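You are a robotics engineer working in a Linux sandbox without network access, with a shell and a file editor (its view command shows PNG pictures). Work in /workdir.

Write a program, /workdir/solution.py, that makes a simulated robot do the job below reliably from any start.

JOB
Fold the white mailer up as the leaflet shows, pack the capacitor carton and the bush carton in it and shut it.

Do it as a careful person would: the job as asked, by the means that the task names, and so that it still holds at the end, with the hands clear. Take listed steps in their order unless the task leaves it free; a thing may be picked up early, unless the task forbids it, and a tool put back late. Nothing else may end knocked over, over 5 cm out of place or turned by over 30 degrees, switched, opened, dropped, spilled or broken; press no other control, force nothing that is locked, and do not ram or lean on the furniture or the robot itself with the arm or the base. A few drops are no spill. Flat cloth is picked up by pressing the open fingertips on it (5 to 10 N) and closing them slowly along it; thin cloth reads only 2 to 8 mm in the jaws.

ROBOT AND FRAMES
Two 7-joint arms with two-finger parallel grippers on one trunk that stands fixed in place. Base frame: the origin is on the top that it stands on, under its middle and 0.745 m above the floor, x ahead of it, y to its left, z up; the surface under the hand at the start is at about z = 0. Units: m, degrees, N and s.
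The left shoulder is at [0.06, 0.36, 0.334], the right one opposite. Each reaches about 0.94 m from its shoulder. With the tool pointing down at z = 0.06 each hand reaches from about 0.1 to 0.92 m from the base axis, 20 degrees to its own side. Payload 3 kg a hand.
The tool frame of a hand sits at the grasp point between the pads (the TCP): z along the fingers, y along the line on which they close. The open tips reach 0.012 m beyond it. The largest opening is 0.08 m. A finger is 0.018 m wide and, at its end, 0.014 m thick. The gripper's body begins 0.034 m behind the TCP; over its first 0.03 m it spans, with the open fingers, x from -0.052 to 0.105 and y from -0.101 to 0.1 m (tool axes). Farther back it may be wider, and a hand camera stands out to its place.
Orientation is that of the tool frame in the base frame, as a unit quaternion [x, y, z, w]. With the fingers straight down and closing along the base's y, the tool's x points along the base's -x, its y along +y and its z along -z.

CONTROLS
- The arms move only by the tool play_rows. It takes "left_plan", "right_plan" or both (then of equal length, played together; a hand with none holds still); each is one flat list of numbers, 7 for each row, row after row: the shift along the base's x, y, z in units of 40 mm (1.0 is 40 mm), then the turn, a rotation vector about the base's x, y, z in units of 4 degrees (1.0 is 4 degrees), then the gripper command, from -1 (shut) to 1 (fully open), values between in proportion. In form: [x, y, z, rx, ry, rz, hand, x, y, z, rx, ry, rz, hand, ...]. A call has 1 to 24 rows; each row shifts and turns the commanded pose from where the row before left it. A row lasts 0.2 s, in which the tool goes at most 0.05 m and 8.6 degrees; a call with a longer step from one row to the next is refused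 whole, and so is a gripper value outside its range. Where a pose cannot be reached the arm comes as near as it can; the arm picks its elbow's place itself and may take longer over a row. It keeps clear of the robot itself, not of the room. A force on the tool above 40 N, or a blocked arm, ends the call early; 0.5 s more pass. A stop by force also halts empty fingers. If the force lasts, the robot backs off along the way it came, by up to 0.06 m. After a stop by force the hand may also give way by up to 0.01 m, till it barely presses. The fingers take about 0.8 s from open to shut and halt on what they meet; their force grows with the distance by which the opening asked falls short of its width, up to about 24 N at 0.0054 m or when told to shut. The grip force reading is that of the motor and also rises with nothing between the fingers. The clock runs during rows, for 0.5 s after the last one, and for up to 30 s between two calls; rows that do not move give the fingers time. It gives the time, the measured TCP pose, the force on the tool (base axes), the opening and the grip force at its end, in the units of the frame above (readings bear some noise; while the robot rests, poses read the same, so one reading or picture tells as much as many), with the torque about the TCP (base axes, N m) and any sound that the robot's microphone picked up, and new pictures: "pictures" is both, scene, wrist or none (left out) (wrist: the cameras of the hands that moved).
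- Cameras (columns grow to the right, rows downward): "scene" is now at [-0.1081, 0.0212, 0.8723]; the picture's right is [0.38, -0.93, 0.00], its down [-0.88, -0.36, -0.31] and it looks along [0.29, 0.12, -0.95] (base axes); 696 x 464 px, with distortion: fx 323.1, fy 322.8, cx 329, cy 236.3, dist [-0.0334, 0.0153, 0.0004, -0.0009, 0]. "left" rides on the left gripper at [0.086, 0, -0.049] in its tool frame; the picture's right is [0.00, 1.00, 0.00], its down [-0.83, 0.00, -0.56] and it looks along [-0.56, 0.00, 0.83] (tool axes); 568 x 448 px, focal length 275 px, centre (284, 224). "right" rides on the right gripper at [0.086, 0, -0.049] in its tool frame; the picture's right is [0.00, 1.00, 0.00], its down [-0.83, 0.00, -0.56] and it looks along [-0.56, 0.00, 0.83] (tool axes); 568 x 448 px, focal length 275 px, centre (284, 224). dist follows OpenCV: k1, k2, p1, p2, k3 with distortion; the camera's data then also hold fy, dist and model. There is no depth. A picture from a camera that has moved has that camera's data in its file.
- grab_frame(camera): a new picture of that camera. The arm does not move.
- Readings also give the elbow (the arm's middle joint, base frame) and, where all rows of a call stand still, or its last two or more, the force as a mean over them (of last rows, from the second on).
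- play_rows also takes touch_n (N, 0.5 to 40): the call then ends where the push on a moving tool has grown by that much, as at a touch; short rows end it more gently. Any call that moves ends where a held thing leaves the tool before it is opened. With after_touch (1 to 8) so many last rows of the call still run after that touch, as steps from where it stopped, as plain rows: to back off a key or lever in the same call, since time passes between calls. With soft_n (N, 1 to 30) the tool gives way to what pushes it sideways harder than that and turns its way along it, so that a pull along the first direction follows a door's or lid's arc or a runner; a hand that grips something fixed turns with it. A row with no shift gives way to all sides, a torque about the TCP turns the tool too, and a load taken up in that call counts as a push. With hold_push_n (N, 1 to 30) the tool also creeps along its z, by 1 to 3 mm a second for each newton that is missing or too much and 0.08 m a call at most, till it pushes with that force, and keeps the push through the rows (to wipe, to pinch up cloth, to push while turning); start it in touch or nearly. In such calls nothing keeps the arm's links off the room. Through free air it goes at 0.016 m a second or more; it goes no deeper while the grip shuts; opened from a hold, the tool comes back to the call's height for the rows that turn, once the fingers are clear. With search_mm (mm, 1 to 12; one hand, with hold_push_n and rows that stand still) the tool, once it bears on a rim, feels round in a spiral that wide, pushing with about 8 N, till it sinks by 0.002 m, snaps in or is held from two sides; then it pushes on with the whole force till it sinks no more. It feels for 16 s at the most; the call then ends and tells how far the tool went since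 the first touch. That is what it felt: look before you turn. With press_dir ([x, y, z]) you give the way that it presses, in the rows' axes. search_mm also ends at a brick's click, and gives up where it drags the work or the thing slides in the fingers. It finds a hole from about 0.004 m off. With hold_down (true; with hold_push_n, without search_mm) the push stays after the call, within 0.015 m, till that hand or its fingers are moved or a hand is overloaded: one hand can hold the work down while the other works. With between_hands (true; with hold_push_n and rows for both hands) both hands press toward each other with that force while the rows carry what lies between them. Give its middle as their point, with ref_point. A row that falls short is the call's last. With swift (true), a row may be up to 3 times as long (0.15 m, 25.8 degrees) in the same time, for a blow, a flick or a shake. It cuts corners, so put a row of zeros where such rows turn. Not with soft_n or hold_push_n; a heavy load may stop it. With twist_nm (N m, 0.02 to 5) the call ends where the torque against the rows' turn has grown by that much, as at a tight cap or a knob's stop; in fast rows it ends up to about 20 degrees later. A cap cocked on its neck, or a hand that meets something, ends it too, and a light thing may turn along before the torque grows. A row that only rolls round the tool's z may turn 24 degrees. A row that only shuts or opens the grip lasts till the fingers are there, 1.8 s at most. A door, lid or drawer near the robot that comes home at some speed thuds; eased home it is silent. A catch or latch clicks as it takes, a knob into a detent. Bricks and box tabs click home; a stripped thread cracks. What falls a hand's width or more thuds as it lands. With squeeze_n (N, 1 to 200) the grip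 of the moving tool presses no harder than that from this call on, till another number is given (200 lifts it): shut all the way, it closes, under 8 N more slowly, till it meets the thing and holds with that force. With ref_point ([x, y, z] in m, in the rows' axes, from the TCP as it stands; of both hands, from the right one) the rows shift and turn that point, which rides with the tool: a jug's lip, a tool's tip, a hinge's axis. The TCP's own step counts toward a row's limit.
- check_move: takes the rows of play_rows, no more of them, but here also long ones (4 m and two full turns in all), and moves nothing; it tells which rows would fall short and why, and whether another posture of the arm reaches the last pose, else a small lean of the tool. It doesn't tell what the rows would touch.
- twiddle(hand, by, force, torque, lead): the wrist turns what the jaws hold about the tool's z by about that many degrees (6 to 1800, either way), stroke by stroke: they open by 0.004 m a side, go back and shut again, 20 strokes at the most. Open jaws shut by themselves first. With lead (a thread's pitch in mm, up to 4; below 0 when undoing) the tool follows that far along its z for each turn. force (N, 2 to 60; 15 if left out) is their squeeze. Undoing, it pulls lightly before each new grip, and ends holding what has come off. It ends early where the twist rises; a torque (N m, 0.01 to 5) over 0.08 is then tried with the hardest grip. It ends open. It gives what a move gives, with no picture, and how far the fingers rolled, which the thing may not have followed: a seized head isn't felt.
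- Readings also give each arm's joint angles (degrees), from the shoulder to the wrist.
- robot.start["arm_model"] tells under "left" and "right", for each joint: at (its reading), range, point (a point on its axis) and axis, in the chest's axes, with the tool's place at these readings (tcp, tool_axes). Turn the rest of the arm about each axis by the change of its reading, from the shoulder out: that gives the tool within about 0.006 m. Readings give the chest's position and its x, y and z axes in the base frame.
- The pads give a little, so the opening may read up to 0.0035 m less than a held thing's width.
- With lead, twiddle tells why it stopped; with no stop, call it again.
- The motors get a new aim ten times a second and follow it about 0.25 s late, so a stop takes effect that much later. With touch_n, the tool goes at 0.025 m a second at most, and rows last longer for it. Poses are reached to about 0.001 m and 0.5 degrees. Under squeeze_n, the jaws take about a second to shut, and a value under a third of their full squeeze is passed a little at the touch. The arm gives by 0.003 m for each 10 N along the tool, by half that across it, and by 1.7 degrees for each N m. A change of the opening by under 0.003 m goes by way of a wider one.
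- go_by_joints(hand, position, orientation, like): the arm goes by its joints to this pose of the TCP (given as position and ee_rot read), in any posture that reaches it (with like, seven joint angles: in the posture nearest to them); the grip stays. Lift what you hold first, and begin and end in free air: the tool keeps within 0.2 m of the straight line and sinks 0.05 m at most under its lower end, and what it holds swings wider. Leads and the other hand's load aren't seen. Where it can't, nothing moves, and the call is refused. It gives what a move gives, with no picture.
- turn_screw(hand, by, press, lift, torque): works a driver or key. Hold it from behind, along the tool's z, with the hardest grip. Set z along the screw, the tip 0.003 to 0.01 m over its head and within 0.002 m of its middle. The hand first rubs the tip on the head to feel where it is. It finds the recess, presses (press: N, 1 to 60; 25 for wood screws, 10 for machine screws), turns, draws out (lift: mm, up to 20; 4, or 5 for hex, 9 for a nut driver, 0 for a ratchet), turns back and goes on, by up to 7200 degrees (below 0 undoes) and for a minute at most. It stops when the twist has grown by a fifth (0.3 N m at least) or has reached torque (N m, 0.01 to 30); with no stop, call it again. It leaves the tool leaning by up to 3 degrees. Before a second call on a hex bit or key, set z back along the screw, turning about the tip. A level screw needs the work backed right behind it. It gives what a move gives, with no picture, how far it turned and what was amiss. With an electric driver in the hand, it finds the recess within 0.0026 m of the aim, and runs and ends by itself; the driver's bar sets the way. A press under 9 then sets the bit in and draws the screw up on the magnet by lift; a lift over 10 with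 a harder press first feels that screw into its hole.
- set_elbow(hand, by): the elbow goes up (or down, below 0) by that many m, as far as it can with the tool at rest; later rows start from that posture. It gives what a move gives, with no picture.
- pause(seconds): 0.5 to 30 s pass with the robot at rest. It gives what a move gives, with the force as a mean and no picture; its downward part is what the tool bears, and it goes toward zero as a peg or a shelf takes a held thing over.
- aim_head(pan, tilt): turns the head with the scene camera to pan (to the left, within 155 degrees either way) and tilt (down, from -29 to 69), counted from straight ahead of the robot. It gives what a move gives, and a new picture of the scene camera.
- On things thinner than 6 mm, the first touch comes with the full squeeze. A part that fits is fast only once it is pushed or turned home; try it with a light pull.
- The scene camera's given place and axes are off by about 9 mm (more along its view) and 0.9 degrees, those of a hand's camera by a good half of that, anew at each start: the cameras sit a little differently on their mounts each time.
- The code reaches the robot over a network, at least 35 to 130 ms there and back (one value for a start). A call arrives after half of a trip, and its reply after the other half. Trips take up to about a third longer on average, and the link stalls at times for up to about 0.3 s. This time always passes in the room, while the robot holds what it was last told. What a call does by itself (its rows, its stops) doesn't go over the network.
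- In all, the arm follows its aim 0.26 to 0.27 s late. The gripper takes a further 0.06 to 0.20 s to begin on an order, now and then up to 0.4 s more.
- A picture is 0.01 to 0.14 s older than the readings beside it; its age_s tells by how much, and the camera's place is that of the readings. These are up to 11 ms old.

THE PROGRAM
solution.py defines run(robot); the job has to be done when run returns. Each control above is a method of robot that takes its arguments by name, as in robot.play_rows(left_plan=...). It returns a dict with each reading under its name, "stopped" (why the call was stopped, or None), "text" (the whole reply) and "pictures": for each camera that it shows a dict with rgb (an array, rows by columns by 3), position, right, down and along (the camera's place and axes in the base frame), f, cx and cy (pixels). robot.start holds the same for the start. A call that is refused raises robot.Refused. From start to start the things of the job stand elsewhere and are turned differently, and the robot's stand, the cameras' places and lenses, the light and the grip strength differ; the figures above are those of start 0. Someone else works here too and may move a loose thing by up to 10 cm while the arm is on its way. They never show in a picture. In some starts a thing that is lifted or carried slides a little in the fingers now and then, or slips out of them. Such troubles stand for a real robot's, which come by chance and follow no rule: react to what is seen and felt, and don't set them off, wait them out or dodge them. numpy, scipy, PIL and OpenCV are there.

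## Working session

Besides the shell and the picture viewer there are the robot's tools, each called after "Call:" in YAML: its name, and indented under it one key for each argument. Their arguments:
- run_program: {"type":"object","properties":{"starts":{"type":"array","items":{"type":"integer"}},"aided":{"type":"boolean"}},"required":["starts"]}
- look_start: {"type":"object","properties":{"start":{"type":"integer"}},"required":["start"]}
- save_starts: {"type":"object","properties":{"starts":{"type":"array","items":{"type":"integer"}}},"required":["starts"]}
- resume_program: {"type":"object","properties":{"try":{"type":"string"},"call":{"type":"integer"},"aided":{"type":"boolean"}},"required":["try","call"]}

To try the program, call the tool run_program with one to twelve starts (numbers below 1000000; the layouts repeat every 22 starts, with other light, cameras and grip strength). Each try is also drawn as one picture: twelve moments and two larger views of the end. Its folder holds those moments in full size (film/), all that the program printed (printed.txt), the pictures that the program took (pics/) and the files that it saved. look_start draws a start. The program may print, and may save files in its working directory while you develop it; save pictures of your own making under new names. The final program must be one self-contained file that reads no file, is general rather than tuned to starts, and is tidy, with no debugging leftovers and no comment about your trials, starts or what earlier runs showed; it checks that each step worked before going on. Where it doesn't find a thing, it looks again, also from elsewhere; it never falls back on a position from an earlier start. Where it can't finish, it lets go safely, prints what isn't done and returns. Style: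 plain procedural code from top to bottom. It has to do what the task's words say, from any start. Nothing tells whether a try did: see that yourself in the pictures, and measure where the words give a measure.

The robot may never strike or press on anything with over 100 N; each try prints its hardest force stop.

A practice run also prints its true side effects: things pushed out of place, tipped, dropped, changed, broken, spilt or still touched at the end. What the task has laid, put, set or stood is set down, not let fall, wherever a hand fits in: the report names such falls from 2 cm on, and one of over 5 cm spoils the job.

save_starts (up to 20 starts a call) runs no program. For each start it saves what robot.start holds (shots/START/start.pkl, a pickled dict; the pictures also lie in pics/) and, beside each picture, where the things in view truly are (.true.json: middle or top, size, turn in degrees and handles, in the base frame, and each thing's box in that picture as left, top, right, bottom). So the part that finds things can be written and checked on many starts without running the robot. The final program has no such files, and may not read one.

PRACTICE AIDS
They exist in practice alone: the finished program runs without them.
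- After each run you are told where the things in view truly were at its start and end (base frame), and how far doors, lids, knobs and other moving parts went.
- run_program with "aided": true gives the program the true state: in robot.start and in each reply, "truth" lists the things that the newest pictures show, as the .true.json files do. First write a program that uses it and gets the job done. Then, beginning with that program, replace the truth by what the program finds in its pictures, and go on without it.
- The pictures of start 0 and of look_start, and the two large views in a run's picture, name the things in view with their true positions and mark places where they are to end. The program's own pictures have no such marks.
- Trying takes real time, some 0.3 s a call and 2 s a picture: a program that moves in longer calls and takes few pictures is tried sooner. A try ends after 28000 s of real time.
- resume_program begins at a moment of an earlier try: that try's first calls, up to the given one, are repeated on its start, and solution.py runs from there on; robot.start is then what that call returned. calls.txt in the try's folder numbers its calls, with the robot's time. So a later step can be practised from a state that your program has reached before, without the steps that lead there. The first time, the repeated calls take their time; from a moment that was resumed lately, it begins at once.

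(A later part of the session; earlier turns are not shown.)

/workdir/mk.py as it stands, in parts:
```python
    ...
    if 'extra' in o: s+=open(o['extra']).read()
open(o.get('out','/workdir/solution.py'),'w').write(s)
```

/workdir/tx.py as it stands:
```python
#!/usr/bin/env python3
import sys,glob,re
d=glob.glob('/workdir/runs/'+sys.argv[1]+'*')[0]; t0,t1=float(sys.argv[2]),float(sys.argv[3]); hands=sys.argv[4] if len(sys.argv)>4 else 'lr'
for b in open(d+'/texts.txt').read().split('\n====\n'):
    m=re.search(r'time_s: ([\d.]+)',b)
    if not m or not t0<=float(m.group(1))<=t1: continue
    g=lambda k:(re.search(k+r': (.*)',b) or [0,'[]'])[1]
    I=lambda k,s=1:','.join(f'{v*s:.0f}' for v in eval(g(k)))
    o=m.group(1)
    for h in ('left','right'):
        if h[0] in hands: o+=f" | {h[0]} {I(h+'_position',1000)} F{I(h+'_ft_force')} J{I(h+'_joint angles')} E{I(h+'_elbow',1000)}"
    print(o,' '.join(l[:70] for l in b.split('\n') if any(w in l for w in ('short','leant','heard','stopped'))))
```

Call:
run_program:
  starts: [7,4,14,19]
  aided: true

```text
start 7: the program ran to its end; ended at 528 s after 330 calls; force stops 0; side effects: spares mailer front is still touched; picture: runs/116_start7/film.png
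truly, at the start (base frame, m): white mailer middle [0.199, -0.273, 0.002], turned 80.0 degrees; capacitor carton middle [0.285, -0.654, 0.009], turned 165.0 degrees; white mailer inside top [0.195, -0.273, 0.003], turned 80.0 degrees; bush carton middle [0.132, -0.67, 0.009], turned 44.0 degrees; yellow t-shirt middle [-0.011, -0.708, 0.032], its own corners (two of the hem, then the upper outer ends) [[0.01, -0.765, 0.001], [-0.037, -0.715, 0.001], [-0.001, -0.602, 0.004], [0.025, -0.68, 0.001]], the middle of its top edge [0.022, -0.693, 0.059], 18% lying open; white mailer right front ear middle [0.297, -0.182, 0.002], turned to -0.0 degrees (shut 90.0, open 0.0); white mailer right inner wall middle [0.232, -0.093, 0.002], turned to 0.0 degrees (shut 90.0, open 0.0); white mailer right wall top middle [0.226, -0.125, 0.002], turned to 0.0 degrees (shut 90.0, open 0.0); white mailer right outer wall middle [0.22, -0.157, 0.002], turned to -0.0 degrees (shut 90.0, open 0.0)
truly, at the end (base frame, m): white mailer middle [0.23, -0.045, 0.002], turned 90.0 degrees; white mailer inside top [0.226, -0.045, 0.003], turned 90.0 degrees; bush carton middle [0.132, -0.67, 0.009], turned 44.0 degrees; white mailer left front ear middle [0.285, -0.153, 0.03], turned to 0.5 degrees (shut 90.0, open 0.0); white mailer front wall middle [0.285, -0.045, 0.031], turned to 84.9 degrees (shut 90.0, open 0.0); white mailer left outer wall middle [0.23, -0.163, 0.002], turned to 0.6 degrees (shut 90.0, open 0.0); white mailer left wall top middle [0.23, -0.196, 0.002], turned to 0.1 degrees (shut 90.0, open 0.0); white mailer left back ear middle [0.17, -0.153, 0.028], turned to -0.1 degrees (shut 90.0, open 0.0); white mailer left inner wall middle [0.23, -0.228, 0.003], turned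 to 0.4 degrees (shut 90.0, open 0.0); white mailer back wall middle [0.169, -0.045, 0.03], turned to 73.6 degrees (shut 90.0, open 0.0); white mailer right front ear middle [0.262, 0.044, 0.032], turned to 81.6 degrees (shut 90.0, open 0.0); white mailer left lid wing middle [0.147, -0.144, 0.107], turned to 0.0 degrees (shut 90.0, open 0.0); white mailer lid middle [0.147, -0.045, 0.107], turned to 0.5 degrees (shut 90.0, open 0.0); white mailer tuck flap middle [0.126, -0.045, 0.181], turned to 0.3 degrees (shut 90.0, open 0.0); white mailer right lid wing middle [0.146, 0.054, 0.107], turned to -0.7 degrees (shut 90.0, open 0.0); white mailer right inner wall middle [0.23, 0.058, 0.068], turned to 64.5 degrees (shut 90.0, open 0.0)
truly, parts that move: white mailer right front ear turns from 90 (shut) to 0 (open) degrees: -0 at the start, -0 to 158.3 on the way, 81.6 at the end; white mailer right inner wall turns from 90 (shut) to 0 (open) degrees: 0 at the start, -0.8 to 111.6 on the way, 64.5 at the end; white mailer right wall top turns from 90 (shut) to 0 (open) degrees: 0 at the start, 0 to 65.3 on the way, 35.7 at the end; white mailer right outer wall turns from 90 (shut) to 0 (open) degrees: -0 at the start, -0.1 to 90.4 on the way, 48.6 at the end; white mailer left inner wall turns from 90 (shut) to 0 (open) degrees: 0 at the start, 0 to 0.7 on the way, 0.4 at the end; white mailer left wall top turns from 90 (shut) to 0 (open) degrees: 0 at the start, -0.7 to 0.2 on the way, 0.1 at the end; white mailer left outer wall turns from 90 (shut) to 0 (open) degrees: -0 at the start, -0 to 2.6 on the way, 0.6 at the end; white mailer left front ear turns from 90 (shut) to 0 (open) degrees: -0 at the start, -0 to 0.6 on the way, 0.5 at the end
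While raising the left wall: the left hand did not get hold of the card
While rolling the left wall in: the tabs did not catch

start 4: the program ran to its end; ended at 515 s after 388 calls; force stops 0; side effects: spares mailer front is still touched; picture: runs/116_start4/film.png
truly, at the start (base frame, m): white mailer middle [0.132, -0.086, 0.002], turned -89.0 degrees; capacitor carton middle [0.167, 0.244, 0.009], turned -69.0 degrees; white mailer inside top [0.136, -0.086, 0.003], turned -89.0 degrees; bush carton middle [0.21, 0.151, 0.009], turned -71.0 degrees; mailer leaflet middle [0.519, -0.132, 0.133], turned -108.0 degrees; yellow t-shirt middle [0.311, 0.308, 0.032], its own corners (two of the hem, then the upper outer ends) [[0.29, 0.365, 0.001], [0.337, 0.315, 0.001], [0.301, 0.202, 0.004], [0.275, 0.28, 0.001]], the middle of its top edge [0.278, 0.293, 0.059], 18% lying open; green shorts middle [0.601, 0.264, 0.031], its own corners (two of the hem, then the upper outer ends) [[0.638, 0.233, 0.001], [0.675, 0.33, 0.002], [0.484, 0.33, 0.002], [0.559, 0.211, 0.002]], the middle of its top edge [0.5, 0.178, 0.001], 22% lying open; white mailer tuck flap middle [0.371, -0.081, 0.002], turned to -0.0 degrees (shut 90.0, open 0.0); white mailer lid middle [0.294, -0.083, 0.002], turned to -0.0 degrees (shut 90.0, open 0.0); white mailer right lid wing middle [0.297, -0.181, 0.002], turned to 0.0 degrees (shut 90.0, open 0.0); white mailer left lid wing middle [0.292, 0.016, 0.002], turned to 0.0 degrees (shut 90.0, open 0.0); white mailer back wall middle [0.214, -0.084, 0.002], turned to -0.0 degrees (shut 90.0, open 0.0); white mailer right back ear middle [0.215, -0.192, 0.002], turned to 0.0 degrees (shut 90.0, open 0.0)
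truly, at the end (base frame, m): white mailer middle [0.235, -0.096, 0.002], turned 102.0 degrees; capacitor carton middle [0.187, 0.187, 0.009], turned -43.0 degrees; white mailer inside top [0.231, -0.097, 0.003], turned 102.0 degrees; bush carton middle [0.113, 0.194, 0.009], turned -35.0 degrees; white mailer left front ear middle [0.312, -0.19, 0.03], turned to -0.7 degrees (shut 90.0, open 0.0); white mailer front wall middle [0.289, -0.084, 0.031], turned to 85.4 degrees (shut 90.0, open 0.0); white mailer right wall top middle [0.203, 0.052, 0.002], turned to -0.2 degrees (shut 90.0, open 0.0); white mailer right inner wall middle [0.197, 0.083, 0.002], turned to -0.1 degrees (shut 90.0, open 0.0); white mailer right front ear middle [0.248, -0.003, 0.031], turned to 81.0 degrees (shut 90.0, open 0.0); white mailer right outer wall middle [0.21, 0.019, 0.002], turned to 0.1 degrees (shut 90.0, open 0.0); white mailer left outer wall middle [0.26, -0.211, 0.002], turned to 0.2 degrees (shut 90.0, open 0.0); white mailer right back ear middle [0.172, -0.016, 0.037], turned to 74.8 degrees (shut 90.0, open 0.0); white mailer left wall top middle [0.267, -0.243, 0.002], turned to 0.0 degrees (shut 90.0, open 0.0); white mailer left back ear middle [0.194, -0.215, 0.027], turned to -0.1 degrees (shut 90.0, open 0.0); white mailer left inner wall middle [0.274, -0.275, 0.002], turned to 0.4 degrees (shut 90.0, open 0.0); white mailer back wall middle [0.171, -0.11, 0.028], turned to 63.4 degrees (shut 90.0, open 0.0)
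truly, parts that move: white mailer tuck flap turns from 90 (shut) to 0 (open) degrees: -0 at the start, -0 to -0 on the way, -0 at the end; white mailer lid turns from 90 (shut) to 0 (open) degrees: -0 at the start, -1.4 to 9.1 on the way, 0.4 at the end; white mailer right lid wing turns from 90 (shut) to 0 (open) degrees: 0 at the start, -2.8 to 12 on the way, -0.7 at the end; white mailer left lid wing turns from 90 (shut) to 0 (open) degrees: 0 at the start, 0 to 0.5 on the way, 0.4 at the end; white mailer back wall turns from 90 (shut) to 0 (open) degrees: -0 at the start, -0 to 133.5 on the way, 63.4 at the end; white mailer right back ear turns from 90 (shut) to 0 (open) degrees: 0 at the start, 0 to 147.1 on the way, 74.8 at the end; white mailer right inner wall turns from 90 (shut) to 0 (open) degrees: 0 at the start, -0.1 to 0 on the way, -0.1 at the end; white mailer right wall top turns from 90 (shut) to 0 (open) degrees: 0 at the start, -0.2 to 0 on the way, -0.2 at the end
While clearing the table: stopped in row 3 (right hand): the held thing left the tool; the commanded pose is now the measured one
While raising the left wall: the left hand did not get hold of the card

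start 14: the program ran to its end; ended at 457 s after 272 calls; force stops 0; side effects: spares mailer front is still touched; picture: runs/116_start14/film.png
truly, at the start (base frame, m): white mailer middle [0.283, -0.33, 0.002], turned 83.0 degrees; capacitor carton middle [0.321, -0.609, 0.009], turned -71.0 degrees; white mailer inside top [0.279, -0.329, 0.003], turned 83.0 degrees; bush carton middle [0.257, -0.694, 0.009], turned -164.0 degrees; yellow t-shirt middle [0.039, -0.758, 0.032], its own corners (two of the hem, then the upper outer ends) [[0.06, -0.815, 0.001], [0.013, -0.765, 0.001], [0.049, -0.652, 0.004], [0.075, -0.73, 0.001]], the middle of its top edge [0.072, -0.743, 0.059], 18% lying open; white mailer right front ear middle [0.376, -0.233, 0.002], turned to -0.0 degrees (shut 90.0, open 0.0); green shorts middle [-0.251, -0.714, 0.031], its own corners (two of the hem, then the upper outer ends) [[-0.288, -0.683, 0.001], [-0.325, -0.78, 0.002], [-0.134, -0.78, 0.002], [-0.209, -0.661, 0.002]], the middle of its top edge [-0.15, -0.628, 0.001], 22% lying open; white mailer right inner wall middle [0.306, -0.148, 0.002], turned to 0.0 degrees (shut 90.0, open 0.0); white mailer right wall top middle [0.302, -0.18, 0.002], turned to 0.0 degrees (shut 90.0, open 0.0); white mailer left inner wall middle [0.259, -0.511, 0.002], turned to 0.0 degrees (shut 90.0, open 0.0); white mailer right outer wall middle [0.298, -0.213, 0.002], turned to -0.0 degrees (shut 90.0, open 0.0); white mailer left wall top middle [0.263, -0.479, 0.002], turned to 0.0 degrees (shut 90.0, open 0.0); white mailer left back ear middle [0.189, -0.427, 0.002], turned to 0.0 degrees (shut 90.0, open 0.0); white mailer front wall middle [0.364, -0.34, 0.002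], turned to 0.0 degrees (shut 90.0, open 0.0)
truly, at the end (base frame, m): white mailer middle [0.237, -0.096, 0.002], turned 102.0 degrees; white mailer inside top [0.233, -0.096, 0.003], turned 102.0 degrees; bush carton middle [0.257, -0.694, 0.009], turned -164.0 degrees; white mailer left front ear middle [0.313, -0.19, 0.03], turned to -1.1 degrees (shut 90.0, open 0.0); white mailer front wall middle [0.29, -0.084, 0.031], turned to 85.4 degrees (shut 90.0, open 0.0); white mailer right wall top middle [0.205, 0.052, 0.002], turned to 0.1 degrees (shut 90.0, open 0.0); white mailer right inner wall middle [0.199, 0.084, 0.002], turned to 0.2 degrees (shut 90.0, open 0.0); white mailer right front ear middle [0.25, -0.002, 0.031], turned to 79.5 degrees (shut 90.0, open 0.0); white mailer right outer wall middle [0.212, 0.02, 0.002], turned to 0.0 degrees (shut 90.0, open 0.0); white mailer left outer wall middle [0.261, -0.211, 0.002], turned to 0.2 degrees (shut 90.0, open 0.0); white mailer right back ear middle [0.175, -0.016, 0.036], turned to 75.3 degrees (shut 90.0, open 0.0); white mailer left wall top middle [0.268, -0.243, 0.002], turned to -0.4 degrees (shut 90.0, open 0.0); white mailer left back ear middle [0.197, -0.214, 0.027], turned to -0.1 degrees (shut 90.0, open 0.0); white mailer left inner wall middle [0.275, -0.275, 0.002], turned to 0.4 degrees (shut 90.0, open 0.0); white mailer back wall middle [0.174, -0.109, 0.029], turned to 66.4 degrees (shut 90.0, open 0.0); white mailer right lid wing middle [0.122, -0.019, 0.103], turned to -0.6 degrees (shut 90.0, open 0.0)
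truly, parts that move: white mailer right front ear turns from 90 (shut) to 0 (open) degrees: -0 at the start, -0.2 to 155.3 on the way, 79.5 at the end; white mailer right inner wall turns from 90 (shut) to 0 (open) degrees: 0 at the start, 0 to 0.2 on the way, 0.2 at the end; white mailer right wall top turns from 90 (shut) to 0 (open) degrees: 0 at the start, -0.1 to 0.1 on the way, 0.1 at the end; white mailer left inner wall turns from 90 (shut) to 0 (open) degrees: 0 at the start, 0 to 0.7 on the way, 0.4 at the end; white mailer right outer wall turns from 90 (shut) to 0 (open) degrees: -0 at the start, -0.1 to 2.9 on the way, 0 at the end; white mailer left wall top turns from 90 (shut) to 0 (open) degrees: 0 at the start, -0.7 to 0 on the way, -0.4 at the end; white mailer left back ear turns from 90 (shut) to 0 (open) degrees: 0 at the start, -0.1 to 0.1 on the way, -0.1 at the end; white mailer front wall turns from 90 (shut) to 0 (open) degrees: 0 at the start, 0 to 128.2 on the way, 85.4 at the end
While raising the left wall: the left hand did not get hold of the card
While raising the left wall: the left hand did not get hold of the card

start 19: the program ran to its end; ended at 69 s after 63 calls; force stops 0; side effects: spare capacitor is still touched; picture: runs/116_start19/film.png
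truly, at the start (base frame, m): white mailer middle [0.183, -0.098, 0.002], turned 132.0 degrees; capacitor carton middle [0.038, 0.157, 0.009], turned -174.0 degrees; white mailer inside top [0.18, -0.101, 0.003], turned 132.0 degrees; bush carton middle [0.143, 0.163, 0.009], turned 113.0 degrees; green shorts middle [0.601, 0.265, 0.031], its own corners (two of the hem, then the upper outer ends) [[0.638, 0.234, 0.001], [0.675, 0.331, 0.002], [0.484, 0.33, 0.002], [0.559, 0.211, 0.002]], the middle of its top edge [0.5, 0.178, 0.001], 22% lying open; mailer leaflet middle [0.501, -0.194, 0.133], turned -78.0 degrees; yellow t-shirt middle [0.311, 0.308, 0.032], its own corners (two of the hem, then the upper outer ends) [[0.29, 0.365, 0.001], [0.337, 0.315, 0.001], [0.301, 0.202, 0.004], [0.275, 0.28, 0.001]], the middle of its top edge [0.278, 0.293, 0.059], 18% lying open; white mailer left front ear middle [0.315, -0.125, 0.002], turned to -0.0 degrees (shut 90.0, open 0.0); white mailer left inner wall middle [0.305, -0.235, 0.002], turned to 0.0 degrees (shut 90.0, open 0.0); white mailer left wall top middle [0.284, -0.211, 0.002], turned to 0.0 degrees (shut 90.0, open 0.0); white mailer left outer wall middle [0.262, -0.186, 0.002], turned to -0.0 degrees (shut 90.0, open 0.0); switch base leaflet middle [0.578, 0.662, 0.468], turned -90.0 degrees; white mailer front wall middle [0.244, -0.044, 0.002], turned to 0.0 degrees (shut 90.0, open 0.0)
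truly, at the end (base frame, m): white mailer middle [0.183, -0.098, 0.002], turned 132.0 degrees; capacitor carton middle [0.039, 0.158, 0.039], turned -175.0 degrees; white mailer inside top [0.18, -0.101, 0.003], turned 132.0 degrees; bush carton middle [0.188, 0.186, 0.009], turned 137.0 degrees; white mailer right inner wall middle [0.061, 0.038, 0.002], turned to 0.0 degrees (shut 90.0, open 0.0); white mailer right wall top middle [0.082, 0.014, 0.002], turned to 0.0 degrees (shut 90.0, open 0.0); white mailer right front ear middle [0.171, 0.036, 0.002], turned to -0.0 degrees (shut 90.0, open 0.0); white mailer right outer wall middle [0.104, -0.01, 0.002], turned to -0.0 degrees (shut 90.0, open 0.0); white mailer right back ear middle [0.051, -0.071, 0.002], turned to 0.0 degrees (shut 90.0, open 0.0); white mailer front wall middle [0.244, -0.044, 0.002], turned to 0.0 degrees (shut 90.0, open 0.0); white mailer right lid wing middle [-0.004, -0.133, 0.002], turned to 0.0 degrees (shut 90.0, open 0.0); yellow t-shirt middle [0.311, 0.308, 0.032], its own corners (two of the hem, then the upper outer ends) [[0.29, 0.365, 0.001], [0.337, 0.315, 0.001], [0.301, 0.202, 0.004], [0.275, 0.28, 0.001]], the middle of its top edge [0.278, 0.293, 0.059], 18% lying open; white mailer back wall middle [0.122, -0.153, 0.002], turned to -0.0 degrees (shut 90.0, open 0.0); green shorts middle [0.601, 0.265, 0.031], its own corners (two of the hem, then the upper outer ends) [[0.638, 0.234, 0.001], [0.675, 0.331, 0.002], [0.484, 0.33, 0.002], [0.559, 0.211, 0.002]], the middle of its top edge [0.5, 0.178, 0.001], 22% lying open; white mailer lid middle [0.062, -0.207, 0.002], turned to -0.0 degrees (shut 90.0, open 0.0); white mailer left front ear middle [0.315, -0.125, 0.002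], turned to -0.0 degrees (shut 90.0, open 0.0)
truly, parts that move: white mailer left front ear turns from 90 (shut) to 0 (open) degrees: -0 at the start, -0 to -0 on the way, -0 at the end; white mailer left inner wall turns from 90 (shut) to 0 (open) degrees: 0 at the start, 0 to 0 on the way, 0 at the end; white mailer left wall top turns from 90 (shut) to 0 (open) degrees: 0 at the start, 0 to 0 on the way, 0 at the end; white mailer left outer wall turns from 90 (shut) to 0 (open) degrees: -0 at the start, -0 to -0 on the way, -0 at the end; white mailer front wall turns from 90 (shut) to 0 (open) degrees: 0 at the start, 0 to 0 on the way, 0 at the end; white mailer left back ear turns from 90 (shut) to 0 (open) degrees: 0 at the start, 0 to 0 on the way, 0 at the end; white mailer right front ear turns from 90 (shut) to 0 (open) degrees: -0 at the start, -0 to -0 on the way, -0 at the end; white mailer right outer wall turns from 90 (shut) to 0 (open) degrees: -0 at the start, -0 to -0 on the way, -0 at the end
While clearing the table: the bush carton has been moved
While clearing the table: out of reach
```

```bash
cd /workdir; sed -n '/^7 /,$p' runs/116_start7/log.txt | cut -c1-200; echo; sed -n '/^1 /,/^4 /p;/^9 /,$p' runs/116_start4/log.txt | cut -c1-200; echo; sed -n '/^9 /,$p' runs/116_start14/log.txt | cut -c1-200 | head -4; echo; cut -c1-240 runs/116_start19/log.txt
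```

```text
7 raising the back wall t 217.9 box [ 293. -117.    0.]
  press r 28,-123,3 F -4,0,31 w80 F=74 B=13 o+=0 o-=0 @293,-117,0 t0 J 56,26,-43,166,-62,-20,57 
  wing l -49,107,118 F -1,-1,2 w3 lid=2 @293,-117,0 t0 J -30,19,76,160,-49,3,2 
  over l 30,107,85 F 2,-0,4 w3 B=132 @230,-201,-8 t0 J 50,28,1,121,51,64,-77 
8 folding the left ears t 317.6 box [ 239. -100.   10.]
  held r 55,-66,26 F -0,-0,1 w3 F=86 B=73 @236,-96,12 t0 J -7,16,34,165,-32,5,-44 
  front ear l 33,110,27 F -1,1,-0 w79 fe+=158 @236,-96,12 t0 J 65,16,-2,156,4,8,-110 
  back ear 1 l -19,71,31 F -1,1,1 w37 B=83 fe+=81 be+=85 @237,-96,12 t0 J 17,27,36,154,-39,-2,-75 
  back ear 2 l -38,102,31 F 0,0,-0 w80 B=61 be+=146 @236,-97,12 t0 J 19,22,44,153,20,18,-118 
9 raising the left wall t 379.8 box [236. -97.  12.]
  held r 55,-67,25 F 0,-3,7 w3 be+=75 @236,-97,12 t0 J -6,16,33,165,-32,5,-44 
  edge l 15,177,3 F -1,9,4 w80  @236,-96,12 t0 J 60,19,-8,166,-35,-9,-90 
  arc l 15,147,52 F 1,0,0 w79  @236,-96,12 t0 J 26,9,28,165,-27,4,-97 
  curl l 27,155,52 F -0,-0,-0 w0  @236,-96,12 t0 J 24,9,28,166,-23,3,-93 
While raising the left wall: the left hand did not get hold of the card
  TROUBLE l 27,155,52 F 0,0,0 w0  @236,-96,12 t0 J 24,9,28,166,-23,3,-93 
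  TROUBLE r 54,-65,25 F -0,-1,6 w3  @236,-96,12 t0 J -6,16,33,165,-32,5,-44 
9 raising the left wall t 433.3 box [236. -97.  12.]
  held r 54,-66,25 F -0,-0,1 w3 B=65 lid=0 @236,-97,12 t0 J -7,16,34,165,-32,6,-44 
  edge l 15,175,4 F 0,6,3 w80  @236,-98,12 t0 J 60,19,-8,165,-35,-9,-90 
  arc l 15,163,52 F -0,3,1 w80 o+=12 t+=12 i+=11 @236,-98,12 t0 J 24,8,29,168,-27,2,-97 
  curl l 27,154,52 F 0,-2,0 w3 o+=6 t+=62 i+=17 @236,-96,12 t0 J 24,9,28,166,-25,2,-92 
  pulled l 28,85,108 F -1,2,-2 w3 fe+=89 be+=88 o+=86 t+=13 i+=-1 @237,-96,12 t1 J 23,6,40,148,-10,35,-97 
10 rolling the left wall in t 488.2 box [236. -97.  12.]
  held r 55,-65,25 F 0,0,1 w3 fe+=81 be+=75 i+=7 @236,-96,12 t0 J -6,16,33,165,-32,5,-44 
  rolled l -2,97,94 F -0,0,0 w43 fe+=88 be+=85 o+=80 t+=49 i+=12 @236,-96,12 t0 J 58,3,9,157,-1,20,-100 
  astride l -2,73,27 F 0,1,4 w37 B=67 be+=90 o+=89 t+=56 i+=88 @236,-96,12 t0 J 63,18,3,151,-5,10,-97 
  propped l -2,73,27 F 2,3,4 w37 F=91 fe+=90 be+=93 o+=90 t+=50 i+=95 @115,-16,-2 t3 J 77,10,1,170,-12,0,-90 
  near l -2,80,25 F -1,3,25 w27 be+=89 t+=45 i+=111 @114,-15,-2 t3 J 80,11,-3,171,-13,-3,-90 
  pinched l -2,80,24 F 1,-4,21 w26  @115,-15,-2 t3 J 81,11,-4,171,-13,-4,-90 
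While rolling the left wall in: the tabs did not catch
  TROUBLE l 25,90,231 F 0,0,0 w80 F=85 B=74 fe+=82 i+=64 @230,-45,0 t0 J 57,-24,1,158,1,46,-47 
  TROUBLE r 55,-66,25 F 0,-0,3 w3  @230,-45,0 t0 J 7,16,30,162,-29,8,-25 

1 clearing the table t 12.4 box [ 132.  -86. -179.]
  gripped -71 0 r -82,-236,8 F 0,0,0 w36  @132,-86,-179 t0 J 74,32,-1,128,1,20,-36 
   !! ['stopped in row 3 (right hand): the held thing left the tool; the commanded pose is now the measured one']
While clearing the table: stopped in row 3 (right hand): the held thing left the tool; the commanded pose is now the measured one
  TROUBLE l -304,-341,330 F 1,1,1 w80  @132,-86,-179 t0 J 16,-30,-0,146,-0,63,-75 
  TROUBLE r -79,-238,38 F -0,-0,-1 w19  @132,-86,-179 t0 J 74,27,-0,130,-0,23,-36 
1 clearing the table t 45.7 box [ 132.  -86. -179.]
  gripped -70 0 r -84,-238,8 F -0,0,-0 w36  @132,-86,-179 t0 J 74,32,-0,128,1,20,-37 
  gripped -69 12 r -41,-329,7 F -0,0,0 w40  @132,-86,-179 t0 J 75,39,5,118,13,14,-45 
2 measuring the left camera t 98.0 box [ 132.  -86. -179.]
3 placing the blank t 107.8 box [ 132.  -86. -179.]
   slot (1, 1) 6 14 [132. -86. 181.]
   !! ["left hand out of reach, approached as far as the arm can: row 4 (row 4: the arm would meet the robot's body; short by 0.014 m and 0.0 degrees)"]
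   slot None 0 14 [132. -86. 181.]
   slot (-1, -1) 12 12 [ 126. -111.  158.]
  slot l -0,-87,6 F 1,-1,5 w31  @126,-112,158 t0 J 80,30,2,130,-22,54,-11 
   MOVED mailer leaflet [0.519, -0.132, 0.133] [0.527, -0.135, 0.133]
4 measuring the right camera t 192.6 box [ 191. -112.    0.]
9 raising the left wall t 492.8 box [237. -97.  12.]
  held r 54,-65,25 F 1,-1,6 w3 be+=75 @236,-96,12 t0 J -7,16,33,165,-34,5,-42 
  edge l 15,176,4 F -0,7,2 w80  @235,-96,12 t0 J 60,19,-8,166,-35,-9,-90 
  arc l 15,160,53 F -1,-1,0 w80  @235,-96,12 t0 J 22,8,31,168,-27,2,-98 
  curl l 27,155,51 F 0,0,0 w0  @235,-96,12 t0 J 25,9,27,166,-26,3,-91 
While raising the left wall: the left hand did not get hold of the card
  TROUBLE l 27,155,51 F -0,-0,-0 w0  @235,-96,12 t0 J 25,9,27,166,-26,3,-91 
  TROUBLE r 54,-65,25 F -1,0,6 w3  @235,-96,12 t0 J -7,16,33,165,-34,5,-42 

9 raising the left wall t 364.1 box [236. -97.  12.]
  held r 54,-65,25 F -0,-0,9 w3 be+=75 @236,-97,12 t0 J -6,16,33,165,-32,5,-44 
  edge l 15,176,4 F 2,6,2 w80  @236,-97,12 t0 J 60,19,-9,165,-36,-9,-89 
  arc l 15,159,53 F -0,-0,0 w80  @235,-97,12 t0 J 22,8,30,167,-28,3,-97 

0 finding the things t 1.1 box [0. 0. 0.]
1 clearing the table t 11.8 box [183. -98.  42.]
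While clearing the table: the bush carton has been moved
  TROUBLE l 423,101,330 F -0,0,-1 w80  @183,-98,42 t0 J 16,-30,-1,147,-0,63,-75 
  TROUBLE r 144,220,66 F -0,-0,-1 w60  @183,-98,42 t0 J 79,23,2,131,-1,26,-31 
1 clearing the table t 35.4 box [183. -98.  42.]
  gripped -68 0 r 112,169,9 F -0,0,0 w36  @183,-98,42 t0 J 68,27,8,140,-15,15,-22 
  gripped 6 0 r 63,286,7 F -0,-0,0 w40  @183,-98,42 t0 J 48,40,39,127,-54,31,-57 
   !! ["right hand out of reach, approached as far as the arm can: row 2 (row 2: the arm would meet the robot's body; short by 0.012 m and 6.0 degrees)"]
While clearing the table: out of reach
  TROUBLE l 423,101,330 F -0,0,-1 w80  @183,-98,42 t0 J 16,-30,-1,147,-0,63,-75 
  TROUBLE r 64,286,38 F 0,-0,-1 w40  @183,-98,42 t0 J 45,37,43,129,-50,33,-59 
```

```bash
cd /workdir && grep -l "hold_push_n" runs/*/solution.py | tr '\n' ' '; echo; for r in $(grep -l "hold_push_n" runs/*/solution.py | sed 's#/solution.py##' | tail -32| head -14); do echo == $r; cat $r/printed.txt $r/log.txt 2>/dev/null | grep -E "edge|arc|curl|lift" | head -8 | cut -c1-170; done
```

```text
runs/007_start0/solution.py runs/008_start0/solution.py runs/009_start0/solution.py runs/010_start0/solution.py runs/012_start0/solution.py runs/013_start0/solution.py runs/016_start0/solution.py runs/043_start0/solution.py runs/046_start0/solution.py runs/104_start0/solution.py runs/105_start0/solution.py runs/106_start0/solution.py runs/107_start0/solution.py runs/108_start0/solution.py runs/109_start0/solution.py runs/110_start0/solution.py runs/111_start0/solution.py runs/111_start7/solution.py runs/112_start0/solution.py runs/112_start7/solution.py runs/113_start0/solution.py runs/113_start7/solution.py runs/114_start0/solution.py runs/114_start1/solution.py runs/114_start3/solution.py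 runs/114_start7/solution.py runs/115_start1/solution.py runs/115_start3/solution.py runs/115_start4/solution.py runs/115_start5/solution.py runs/115_start7/solution.py runs/116_start14/solution.py runs/116_start19/solution.py runs/116_start4/solution.py runs/116_start7/solution.py 
== runs/010_start0
== runs/012_start0
== runs/013_start0
== runs/016_start0
== runs/043_start0
== runs/046_start0
== runs/104_start0
== runs/105_start0
== runs/106_start0
curl r [  29.4 -123.3   67. ] e [-0.6 -1.3  0.2] F [ 0.6 -2.5  0.9] w80 F=87 B=82 fe=71 be=62 o=4 t=59 i=15 @[225.  11.   2.] 12 tilt 0 J [  22    2   29  168   14    8 -
== runs/107_start0
curl r [  29.4 -121.2   67.1] e [-0.6  0.9  0.3] F [-0.1 -2.1  2. ] w80 F=84 B=82 fe=81 be=63 o=4 t=61 i=14 @[224.  11.   2.] 12 tilt 0 J [  30    2   21  168   15    8 -
== runs/108_start0
curl r [  30.2 -115.7   54.4] e [ 0.2 -0.6  0.6] F [-0.9 -2.2  1.7] w80 F=85 B=82 fe=81 be=62 o=2 t=68 i=13 @[224.  11.   2.] 12 tilt 0 J [  25    6   24  167    6    5 -
== runs/109_start0
curl r [  30.  -113.9   54.3] e [-0.   1.2  0.5] F [-0.8  0.5  0.2] w80 F=84 B=82 fe=82 be=80 @[224.   9.   2.] 12 tilt 1 J [  -8   11   47  165  -35    7 -119]
== runs/110_start0
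curl r [  27.4 -139.8   53.7] e [0.4 0.2 1.4] F [-0.6 -2.3  1.1] w31 F=85 B=82 fe=81 be=79 o=6 t=60 i=19 @[225.  10.   2.] 12 tilt 0 J [  34    5   17  168   28    6 -169
== runs/111_start0
```

```bash
cd /workdir && for r in 104 106 109 110; do echo == $r; grep -n -B7 -A4 "hold_push_n" runs/${r}_start0/solution.py | tail -13 | cut -c1-220; grep -B4 -m1 "^curl" runs/${r}_start0/printed.txt | cut -c1-150; done
```

```text
== 104
666-    s=-1; H,h=HW(s); S['gy']=-64; S['c'][h][6]=80; grab('scene'); locate()
667-    P=lambda y,z,gap=80,ly=4:M(s,30,y,z,0,0,ly,gap,by=(0,-40,0))
668-    go(H,S['c'][H]-[0,0,1,0,0,0,0])
669-    go(h,P(220,40),P(220,6)); go(h,P(220,1.2),step=1.2,rest=1); show(h,'by',True)
670-    go(h,P(205,1.2),step=1.5,touch_n=2); show(h,'touch'); y=abs(inbox(S['c'][h])[1])+40; print(y)
671-    A=lambda a,d=0:P(88+(y-88-d)*cosd(a),1.2+(y-88-d)*sind(a))
672-    d=[float(v) for v in Rz(S['box'][2])@[0,-s,0]]
673:    go(h,A(0),A(0),A(0),A(0),*[A(a) for a in (.5,1,2,3,4,5,6,7,8,9,10)],hold_push_n=4.5,press_dir=d); show(h,10,True); print(S['r']['text'][:600]); grab(h); show(h,'seen')
== 106
666-    H,h=HW(s)
667-    P=lambda y,z,gap=80,ly=4:M(s,30,y,z,0,0,ly,gap,by=(0,-gap/2,0))
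668-    go(H,S['c'][H]-[0,0,1,0,0,0,0])
669-    go(h,P(220,40),P(220,6)); go(h,P(220,0.3),step=1.2,rest=1); show(h,'by')
670-    go(h,P(205,0.3),step=1.5,touch_n=2.5); y=abs(inbox(S['c'][h])[1])+40; show(h,y)
671-    A=lambda a,r,dz=0,gap=80:P(88+r*cosd(a),1+r*sind(a)-dz,gap)
672-    d=[float(v) for v in Rz(S['box'][2])@[0,-s,0]]
673:    go(h,*[A(a,y-88-a/8) for a in (0,0,0,0,0,0,.5,1,2,3,4,5,6,7,8,9,10,12,14,16,18,20,22,24)],hold_push_n=5.5,press_dir=d); show(h,24,True)
674-    S['c'][h][:6]=measured(h)[:6]
675-    go(h,P(188,56),P(176,62),P(162,64),step=5,rest=1); show(h,'curl',True)
676-    go(h,P(176,62),P(195,50),P(214,35),P(214,12),step=10,rest=1); show(h,'low')
677-    go(h,P(203,14),A(24,117,18),A(40,114,16),step=6,rest=1); show(h,40,True)
by r [  30.3 -180.5    4.5] e [ 0.3 -0.4  1.4] F [ 0.  -0.3  2.8] w80 F=87 B=82 fe=69 be=62 o=1 t=1 i=1 @[225.  10.   2.] 12 tilt 0
217.67825807333844 r [  30.3 -177.7    4.5] e [0. 0. 0.] F [ 0.1 -0.7  0.4] w80 F=87 B=82 fe=71 be=62 o=1 t=1 i=1 @[225.  10.   2.] 12 tilt 0
24 r [  30.1 -160.3   55.3] e [0.1 3.5 0. ] F [-0.  -1.1  1.4] w80 F=87 B=82 fe=71 be=62 o=16 t=10 i=9 @[225.  10.   2.] 12 tilt 0 J [  18    4   28  
curl r [  29.4 -123.3   67. ] e [-0.6 -1.3  0.2] F [ 0.6 -2.5  0.9] w80 F=87 B=82 fe=71 be=62 o=4 t=59 i=15 @[225.  11.   2.] 12 tilt 0 J [  22    2  
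== 109
--
729-def strip(s):
730-    H,h=HW(s)
731-    P=lambda y,z,gap=80,ly=4:M(s,30,y,z,0,0,ly,gap,by=(0,-gap/2,0))
732-    go(h,P(220,40),P(220,6)); go(h,P(220,0.3),step=1.2,rest=1); show(h,'by')
733-    go(h,P(212,0.6),step=1.5); y=212
734-    A=lambda a,r,dz=0,gap=80:P(88+r*cosd(a),1+r*sind(a)-dz,gap)
735-    d=[float(v) for v in Rz(S['box'][2])@[0,-s,0]]
736:    go(h,*[A(a,y-88-a/8) for a in (0,0,0,0,0,0,.5,1,2,3,4,5,6,7,8,9,10,12,14,16,18,20,22,24)],hold_push_n=5.5,press_dir=d); show(h,24,True)
737-    S['c'][h][:6]=measured(h)[:6]
738-    go(h,P(188,54),P(174,55),P(162,53),P(155,51),step=5,rest=1); show(h,'curl',True)
739-    go(h,*[P(155,51,g) for g in range(70,-1,-10)],rest=2); show(h,'grip',True)
740-    def G(o,lean,gap=0): return M(s,88+59.5*cosd(o)+np.interp(o,[0,90],[3,-2])+48*sind(lean),30*0+0,0) if 0 else M(s,30,88+59.5*cosd(o)+np.interp(o,[0,90],[3,0])+48*sind(lean),1.5+59.5*sind(o)+47*cosd(lean),0,0,lean,
rest r [  -3.3 -149.6   75.6] e [ 0.1 -0.9  0.4] F [0.3 0.4 0.3] w20 F=86 B=82 fe=71 be=80 @[225.   9.   2.] 12 tilt 0 J [ -63   16   98  170  -39   2
by r [  29.4 -179.4    5.1] e [-0.6  0.7  2. ] F [-0.2 -1.2  2. ] w80 F=85 B=82 fe=70 be=80 @[224.   9.   2.] 12 tilt 0
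   resync right [-5.  18.8  0.5]
24 r [  29.  -139.3   53.5] e [0. 0. 0.] F [ 0.5 -0.7 -0.2] w80 F=84 B=82 fe=97 be=80 @[224.   9.   2.] 12 tilt 1 J [ -14    9   49  168  -34    6 -12
curl r [  30.  -113.9   54.3] e [-0.   1.2  0.5] F [-0.8  0.5  0.2] w80 F=84 B=82 fe=82 be=80 @[224.   9.   2.] 12 tilt 1 J [  -8   11   47  165  -35 
== 110
--
755-def strip(s):
756-    H,h=HW(s)
757-    P=lambda y,z,gap=80,az=-9,x=30:M(s,x,y,z,az,1,4.5,gap,by=(9,-gap/2,0))
758-    go(h,P(220,50),P(220,6)); go(h,P(220,-0.5),step=1.2,rest=1); show(h,'by'); print(S['r'][h+'_wrist_torque'])
759-    go(h,P(211,0.3),step=1.5); y=211; show(h,'on'); print(S['r'][h+'_wrist_torque'])
760-    A=lambda a,r,dz=0,gap=80:P(88+r*cosd(a),0.6+r*sind(a)-dz,gap)
761-    d=[float(v) for v in Rz(S['box'][2])@[0,-s,0]]
762:    go(h,*[A(a,y-88-a/8) for a in (0,0,0,0,0,0,.5,1,2,3,4,5,6,7,8,9,10,12,14,16,18,20,22,24)],hold_push_n=5.5,press_dir=d); show(h,24,True)
763-    S['c'][h][:6]=measured(h)[:6]
764-    go(h,P(188,54,66,-6,33),P(174,55,50,-3,36),P(162,53,38,0,36),P(155,51,30,0,36),step=5,rest=1); show(h,'curl',True)
765-    go(h,*[P(155,51,g,0,36) for g in (20,10,0)],rest=2); show(h,'grip',True)
766-    def G(o,lean,gap=0): return M(s,27,88+59.5*cosd(o)+np.interp(o,[0,90],[3,0])+48*sind(lean),1.5+59.5*sind(o)+47*cosd(lean),0,0,lean,gap)
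on r [  14.3 -174.1    4.2] e [-0.6 -1.1  0.7] F [-1.  -2.4  2.3] w80 F=85 B=82 fe=81 be=79 t=1 i=1 @[223.  12.   2.] 11 tilt 0
[-0.21, -0.06, -0.1]
   !! ['the right forearm leant on something, up to 8 N']
24 r [  14.6 -162.2   52.7] e [-0.3 -2.5  0.1] F [ 0.6 -1.6  0.7] w80 F=85 B=82 fe=81 be=79 o=15 t=10 i=9 @[223.  11.   2.] 11 tilt 0 J [  32    3   2
curl r [  27.4 -139.8   53.7] e [0.4 0.2 1.4] F [-0.6 -2.3  1.1] w31 F=85 B=82 fe=81 be=79 o=6 t=60 i=19 @[225.  10.   2.] 12 tilt 0 J [  34    5   17
```

```bash
cd /workdir; grep -l "click" runs/*/printed.txt | tr '\n' ' '
```

```text
runs/089_start0/printed.txt runs/102_start0/printed.txt 
```

```bash
cd /workdir && ./tx.py 116_start7 500 520; ls runs/116_start7/film
```

```text
503.1 | l 217,-14,63 F1,-2,2 J63,13,4,154,-4,13,-98 E127,224,624 | r 304,-149,37 F-0,3,0 J-6,16,33,165,-32,5,-44 E218,-330,617 
505.1 | l 219,-26,39 F-0,1,4 J63,18,3,151,-5,10,-97 E137,198,610 | r 304,-150,37 F-0,1,1 J-6,16,33,165,-32,5,-44 E216,-331,618 
505.9 | l 218,-25,39 F-1,2,3 J63,18,3,151,-5,10,-97 E137,198,610 | r 305,-149,37 F0,-2,1 J-2,15,31,164,-32,9,-41 E208,-324,622 
508.3 | l 173,47,39 F-2,0,0 J65,12,2,166,-12,2,-101 E121,225,626 | r 231,-91,37 F1,0,-1 J18,14,28,166,-29,5,-15 E189,-277,622 
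510.3 | l 106,55,39 F2,3,4 J77,10,1,170,-12,0,-90 E89,226,627 | r 166,-84,39 F9,-4,0 J33,12,23,170,-29,1,-4 E157,-257,628 
512.1 | l 106,62,38 F1,-3,8 J80,11,-3,171,-13,-3,-90 E89,222,629 | r 166,-83,39 F9,-2,-0 J34,12,23,170,-30,1,-4 E157,-257,628 
513.5 | l 106,62,37 F-1,3,25 J80,11,-3,171,-13,-3,-90 E84,221,632 | r 166,-83,39 F8,-2,-1 J33,12,24,170,-29,1,-4 E157,-257,628 
514.9 | l 106,63,37 F-1,-4,23 J81,11,-3,171,-13,-4,-90 E88,222,628 | r 166,-83,40 F8,-1,0 J33,12,24,170,-29,1,-4 E157,-257,628 
516.3 | l 106,63,37 F2,-4,20 J81,11,-4,171,-13,-4,-90 E88,222,628 | r 166,-83,39 F8,0,-0 J33,12,24,170,-29,1,-4 E157,-257,628 
517.7 | l 106,63,36 F1,-7,9 J80,11,-2,171,-13,-3,-90 E89,223,625 | r 166,-83,39 F9,0,-2 J33,12,24,170,-29,1,-4 E157,-257,628 
519.2 | l 109,67,94 F-0,-0,-0 J68,-7,14,173,5,16,-110 E59,316,656 | r 164,-83,38 F1,1,-0 J32,12,24,170,-30,1,-4 E160,-259,628 
00_0s.png
01_12s.png
02_30s.png
03_66s.png
04_88s.png
05_111s.png
06_143s.png
07_201s.png
08_248s.png
09_363s.png
10_450s.png
11_528s.png
```

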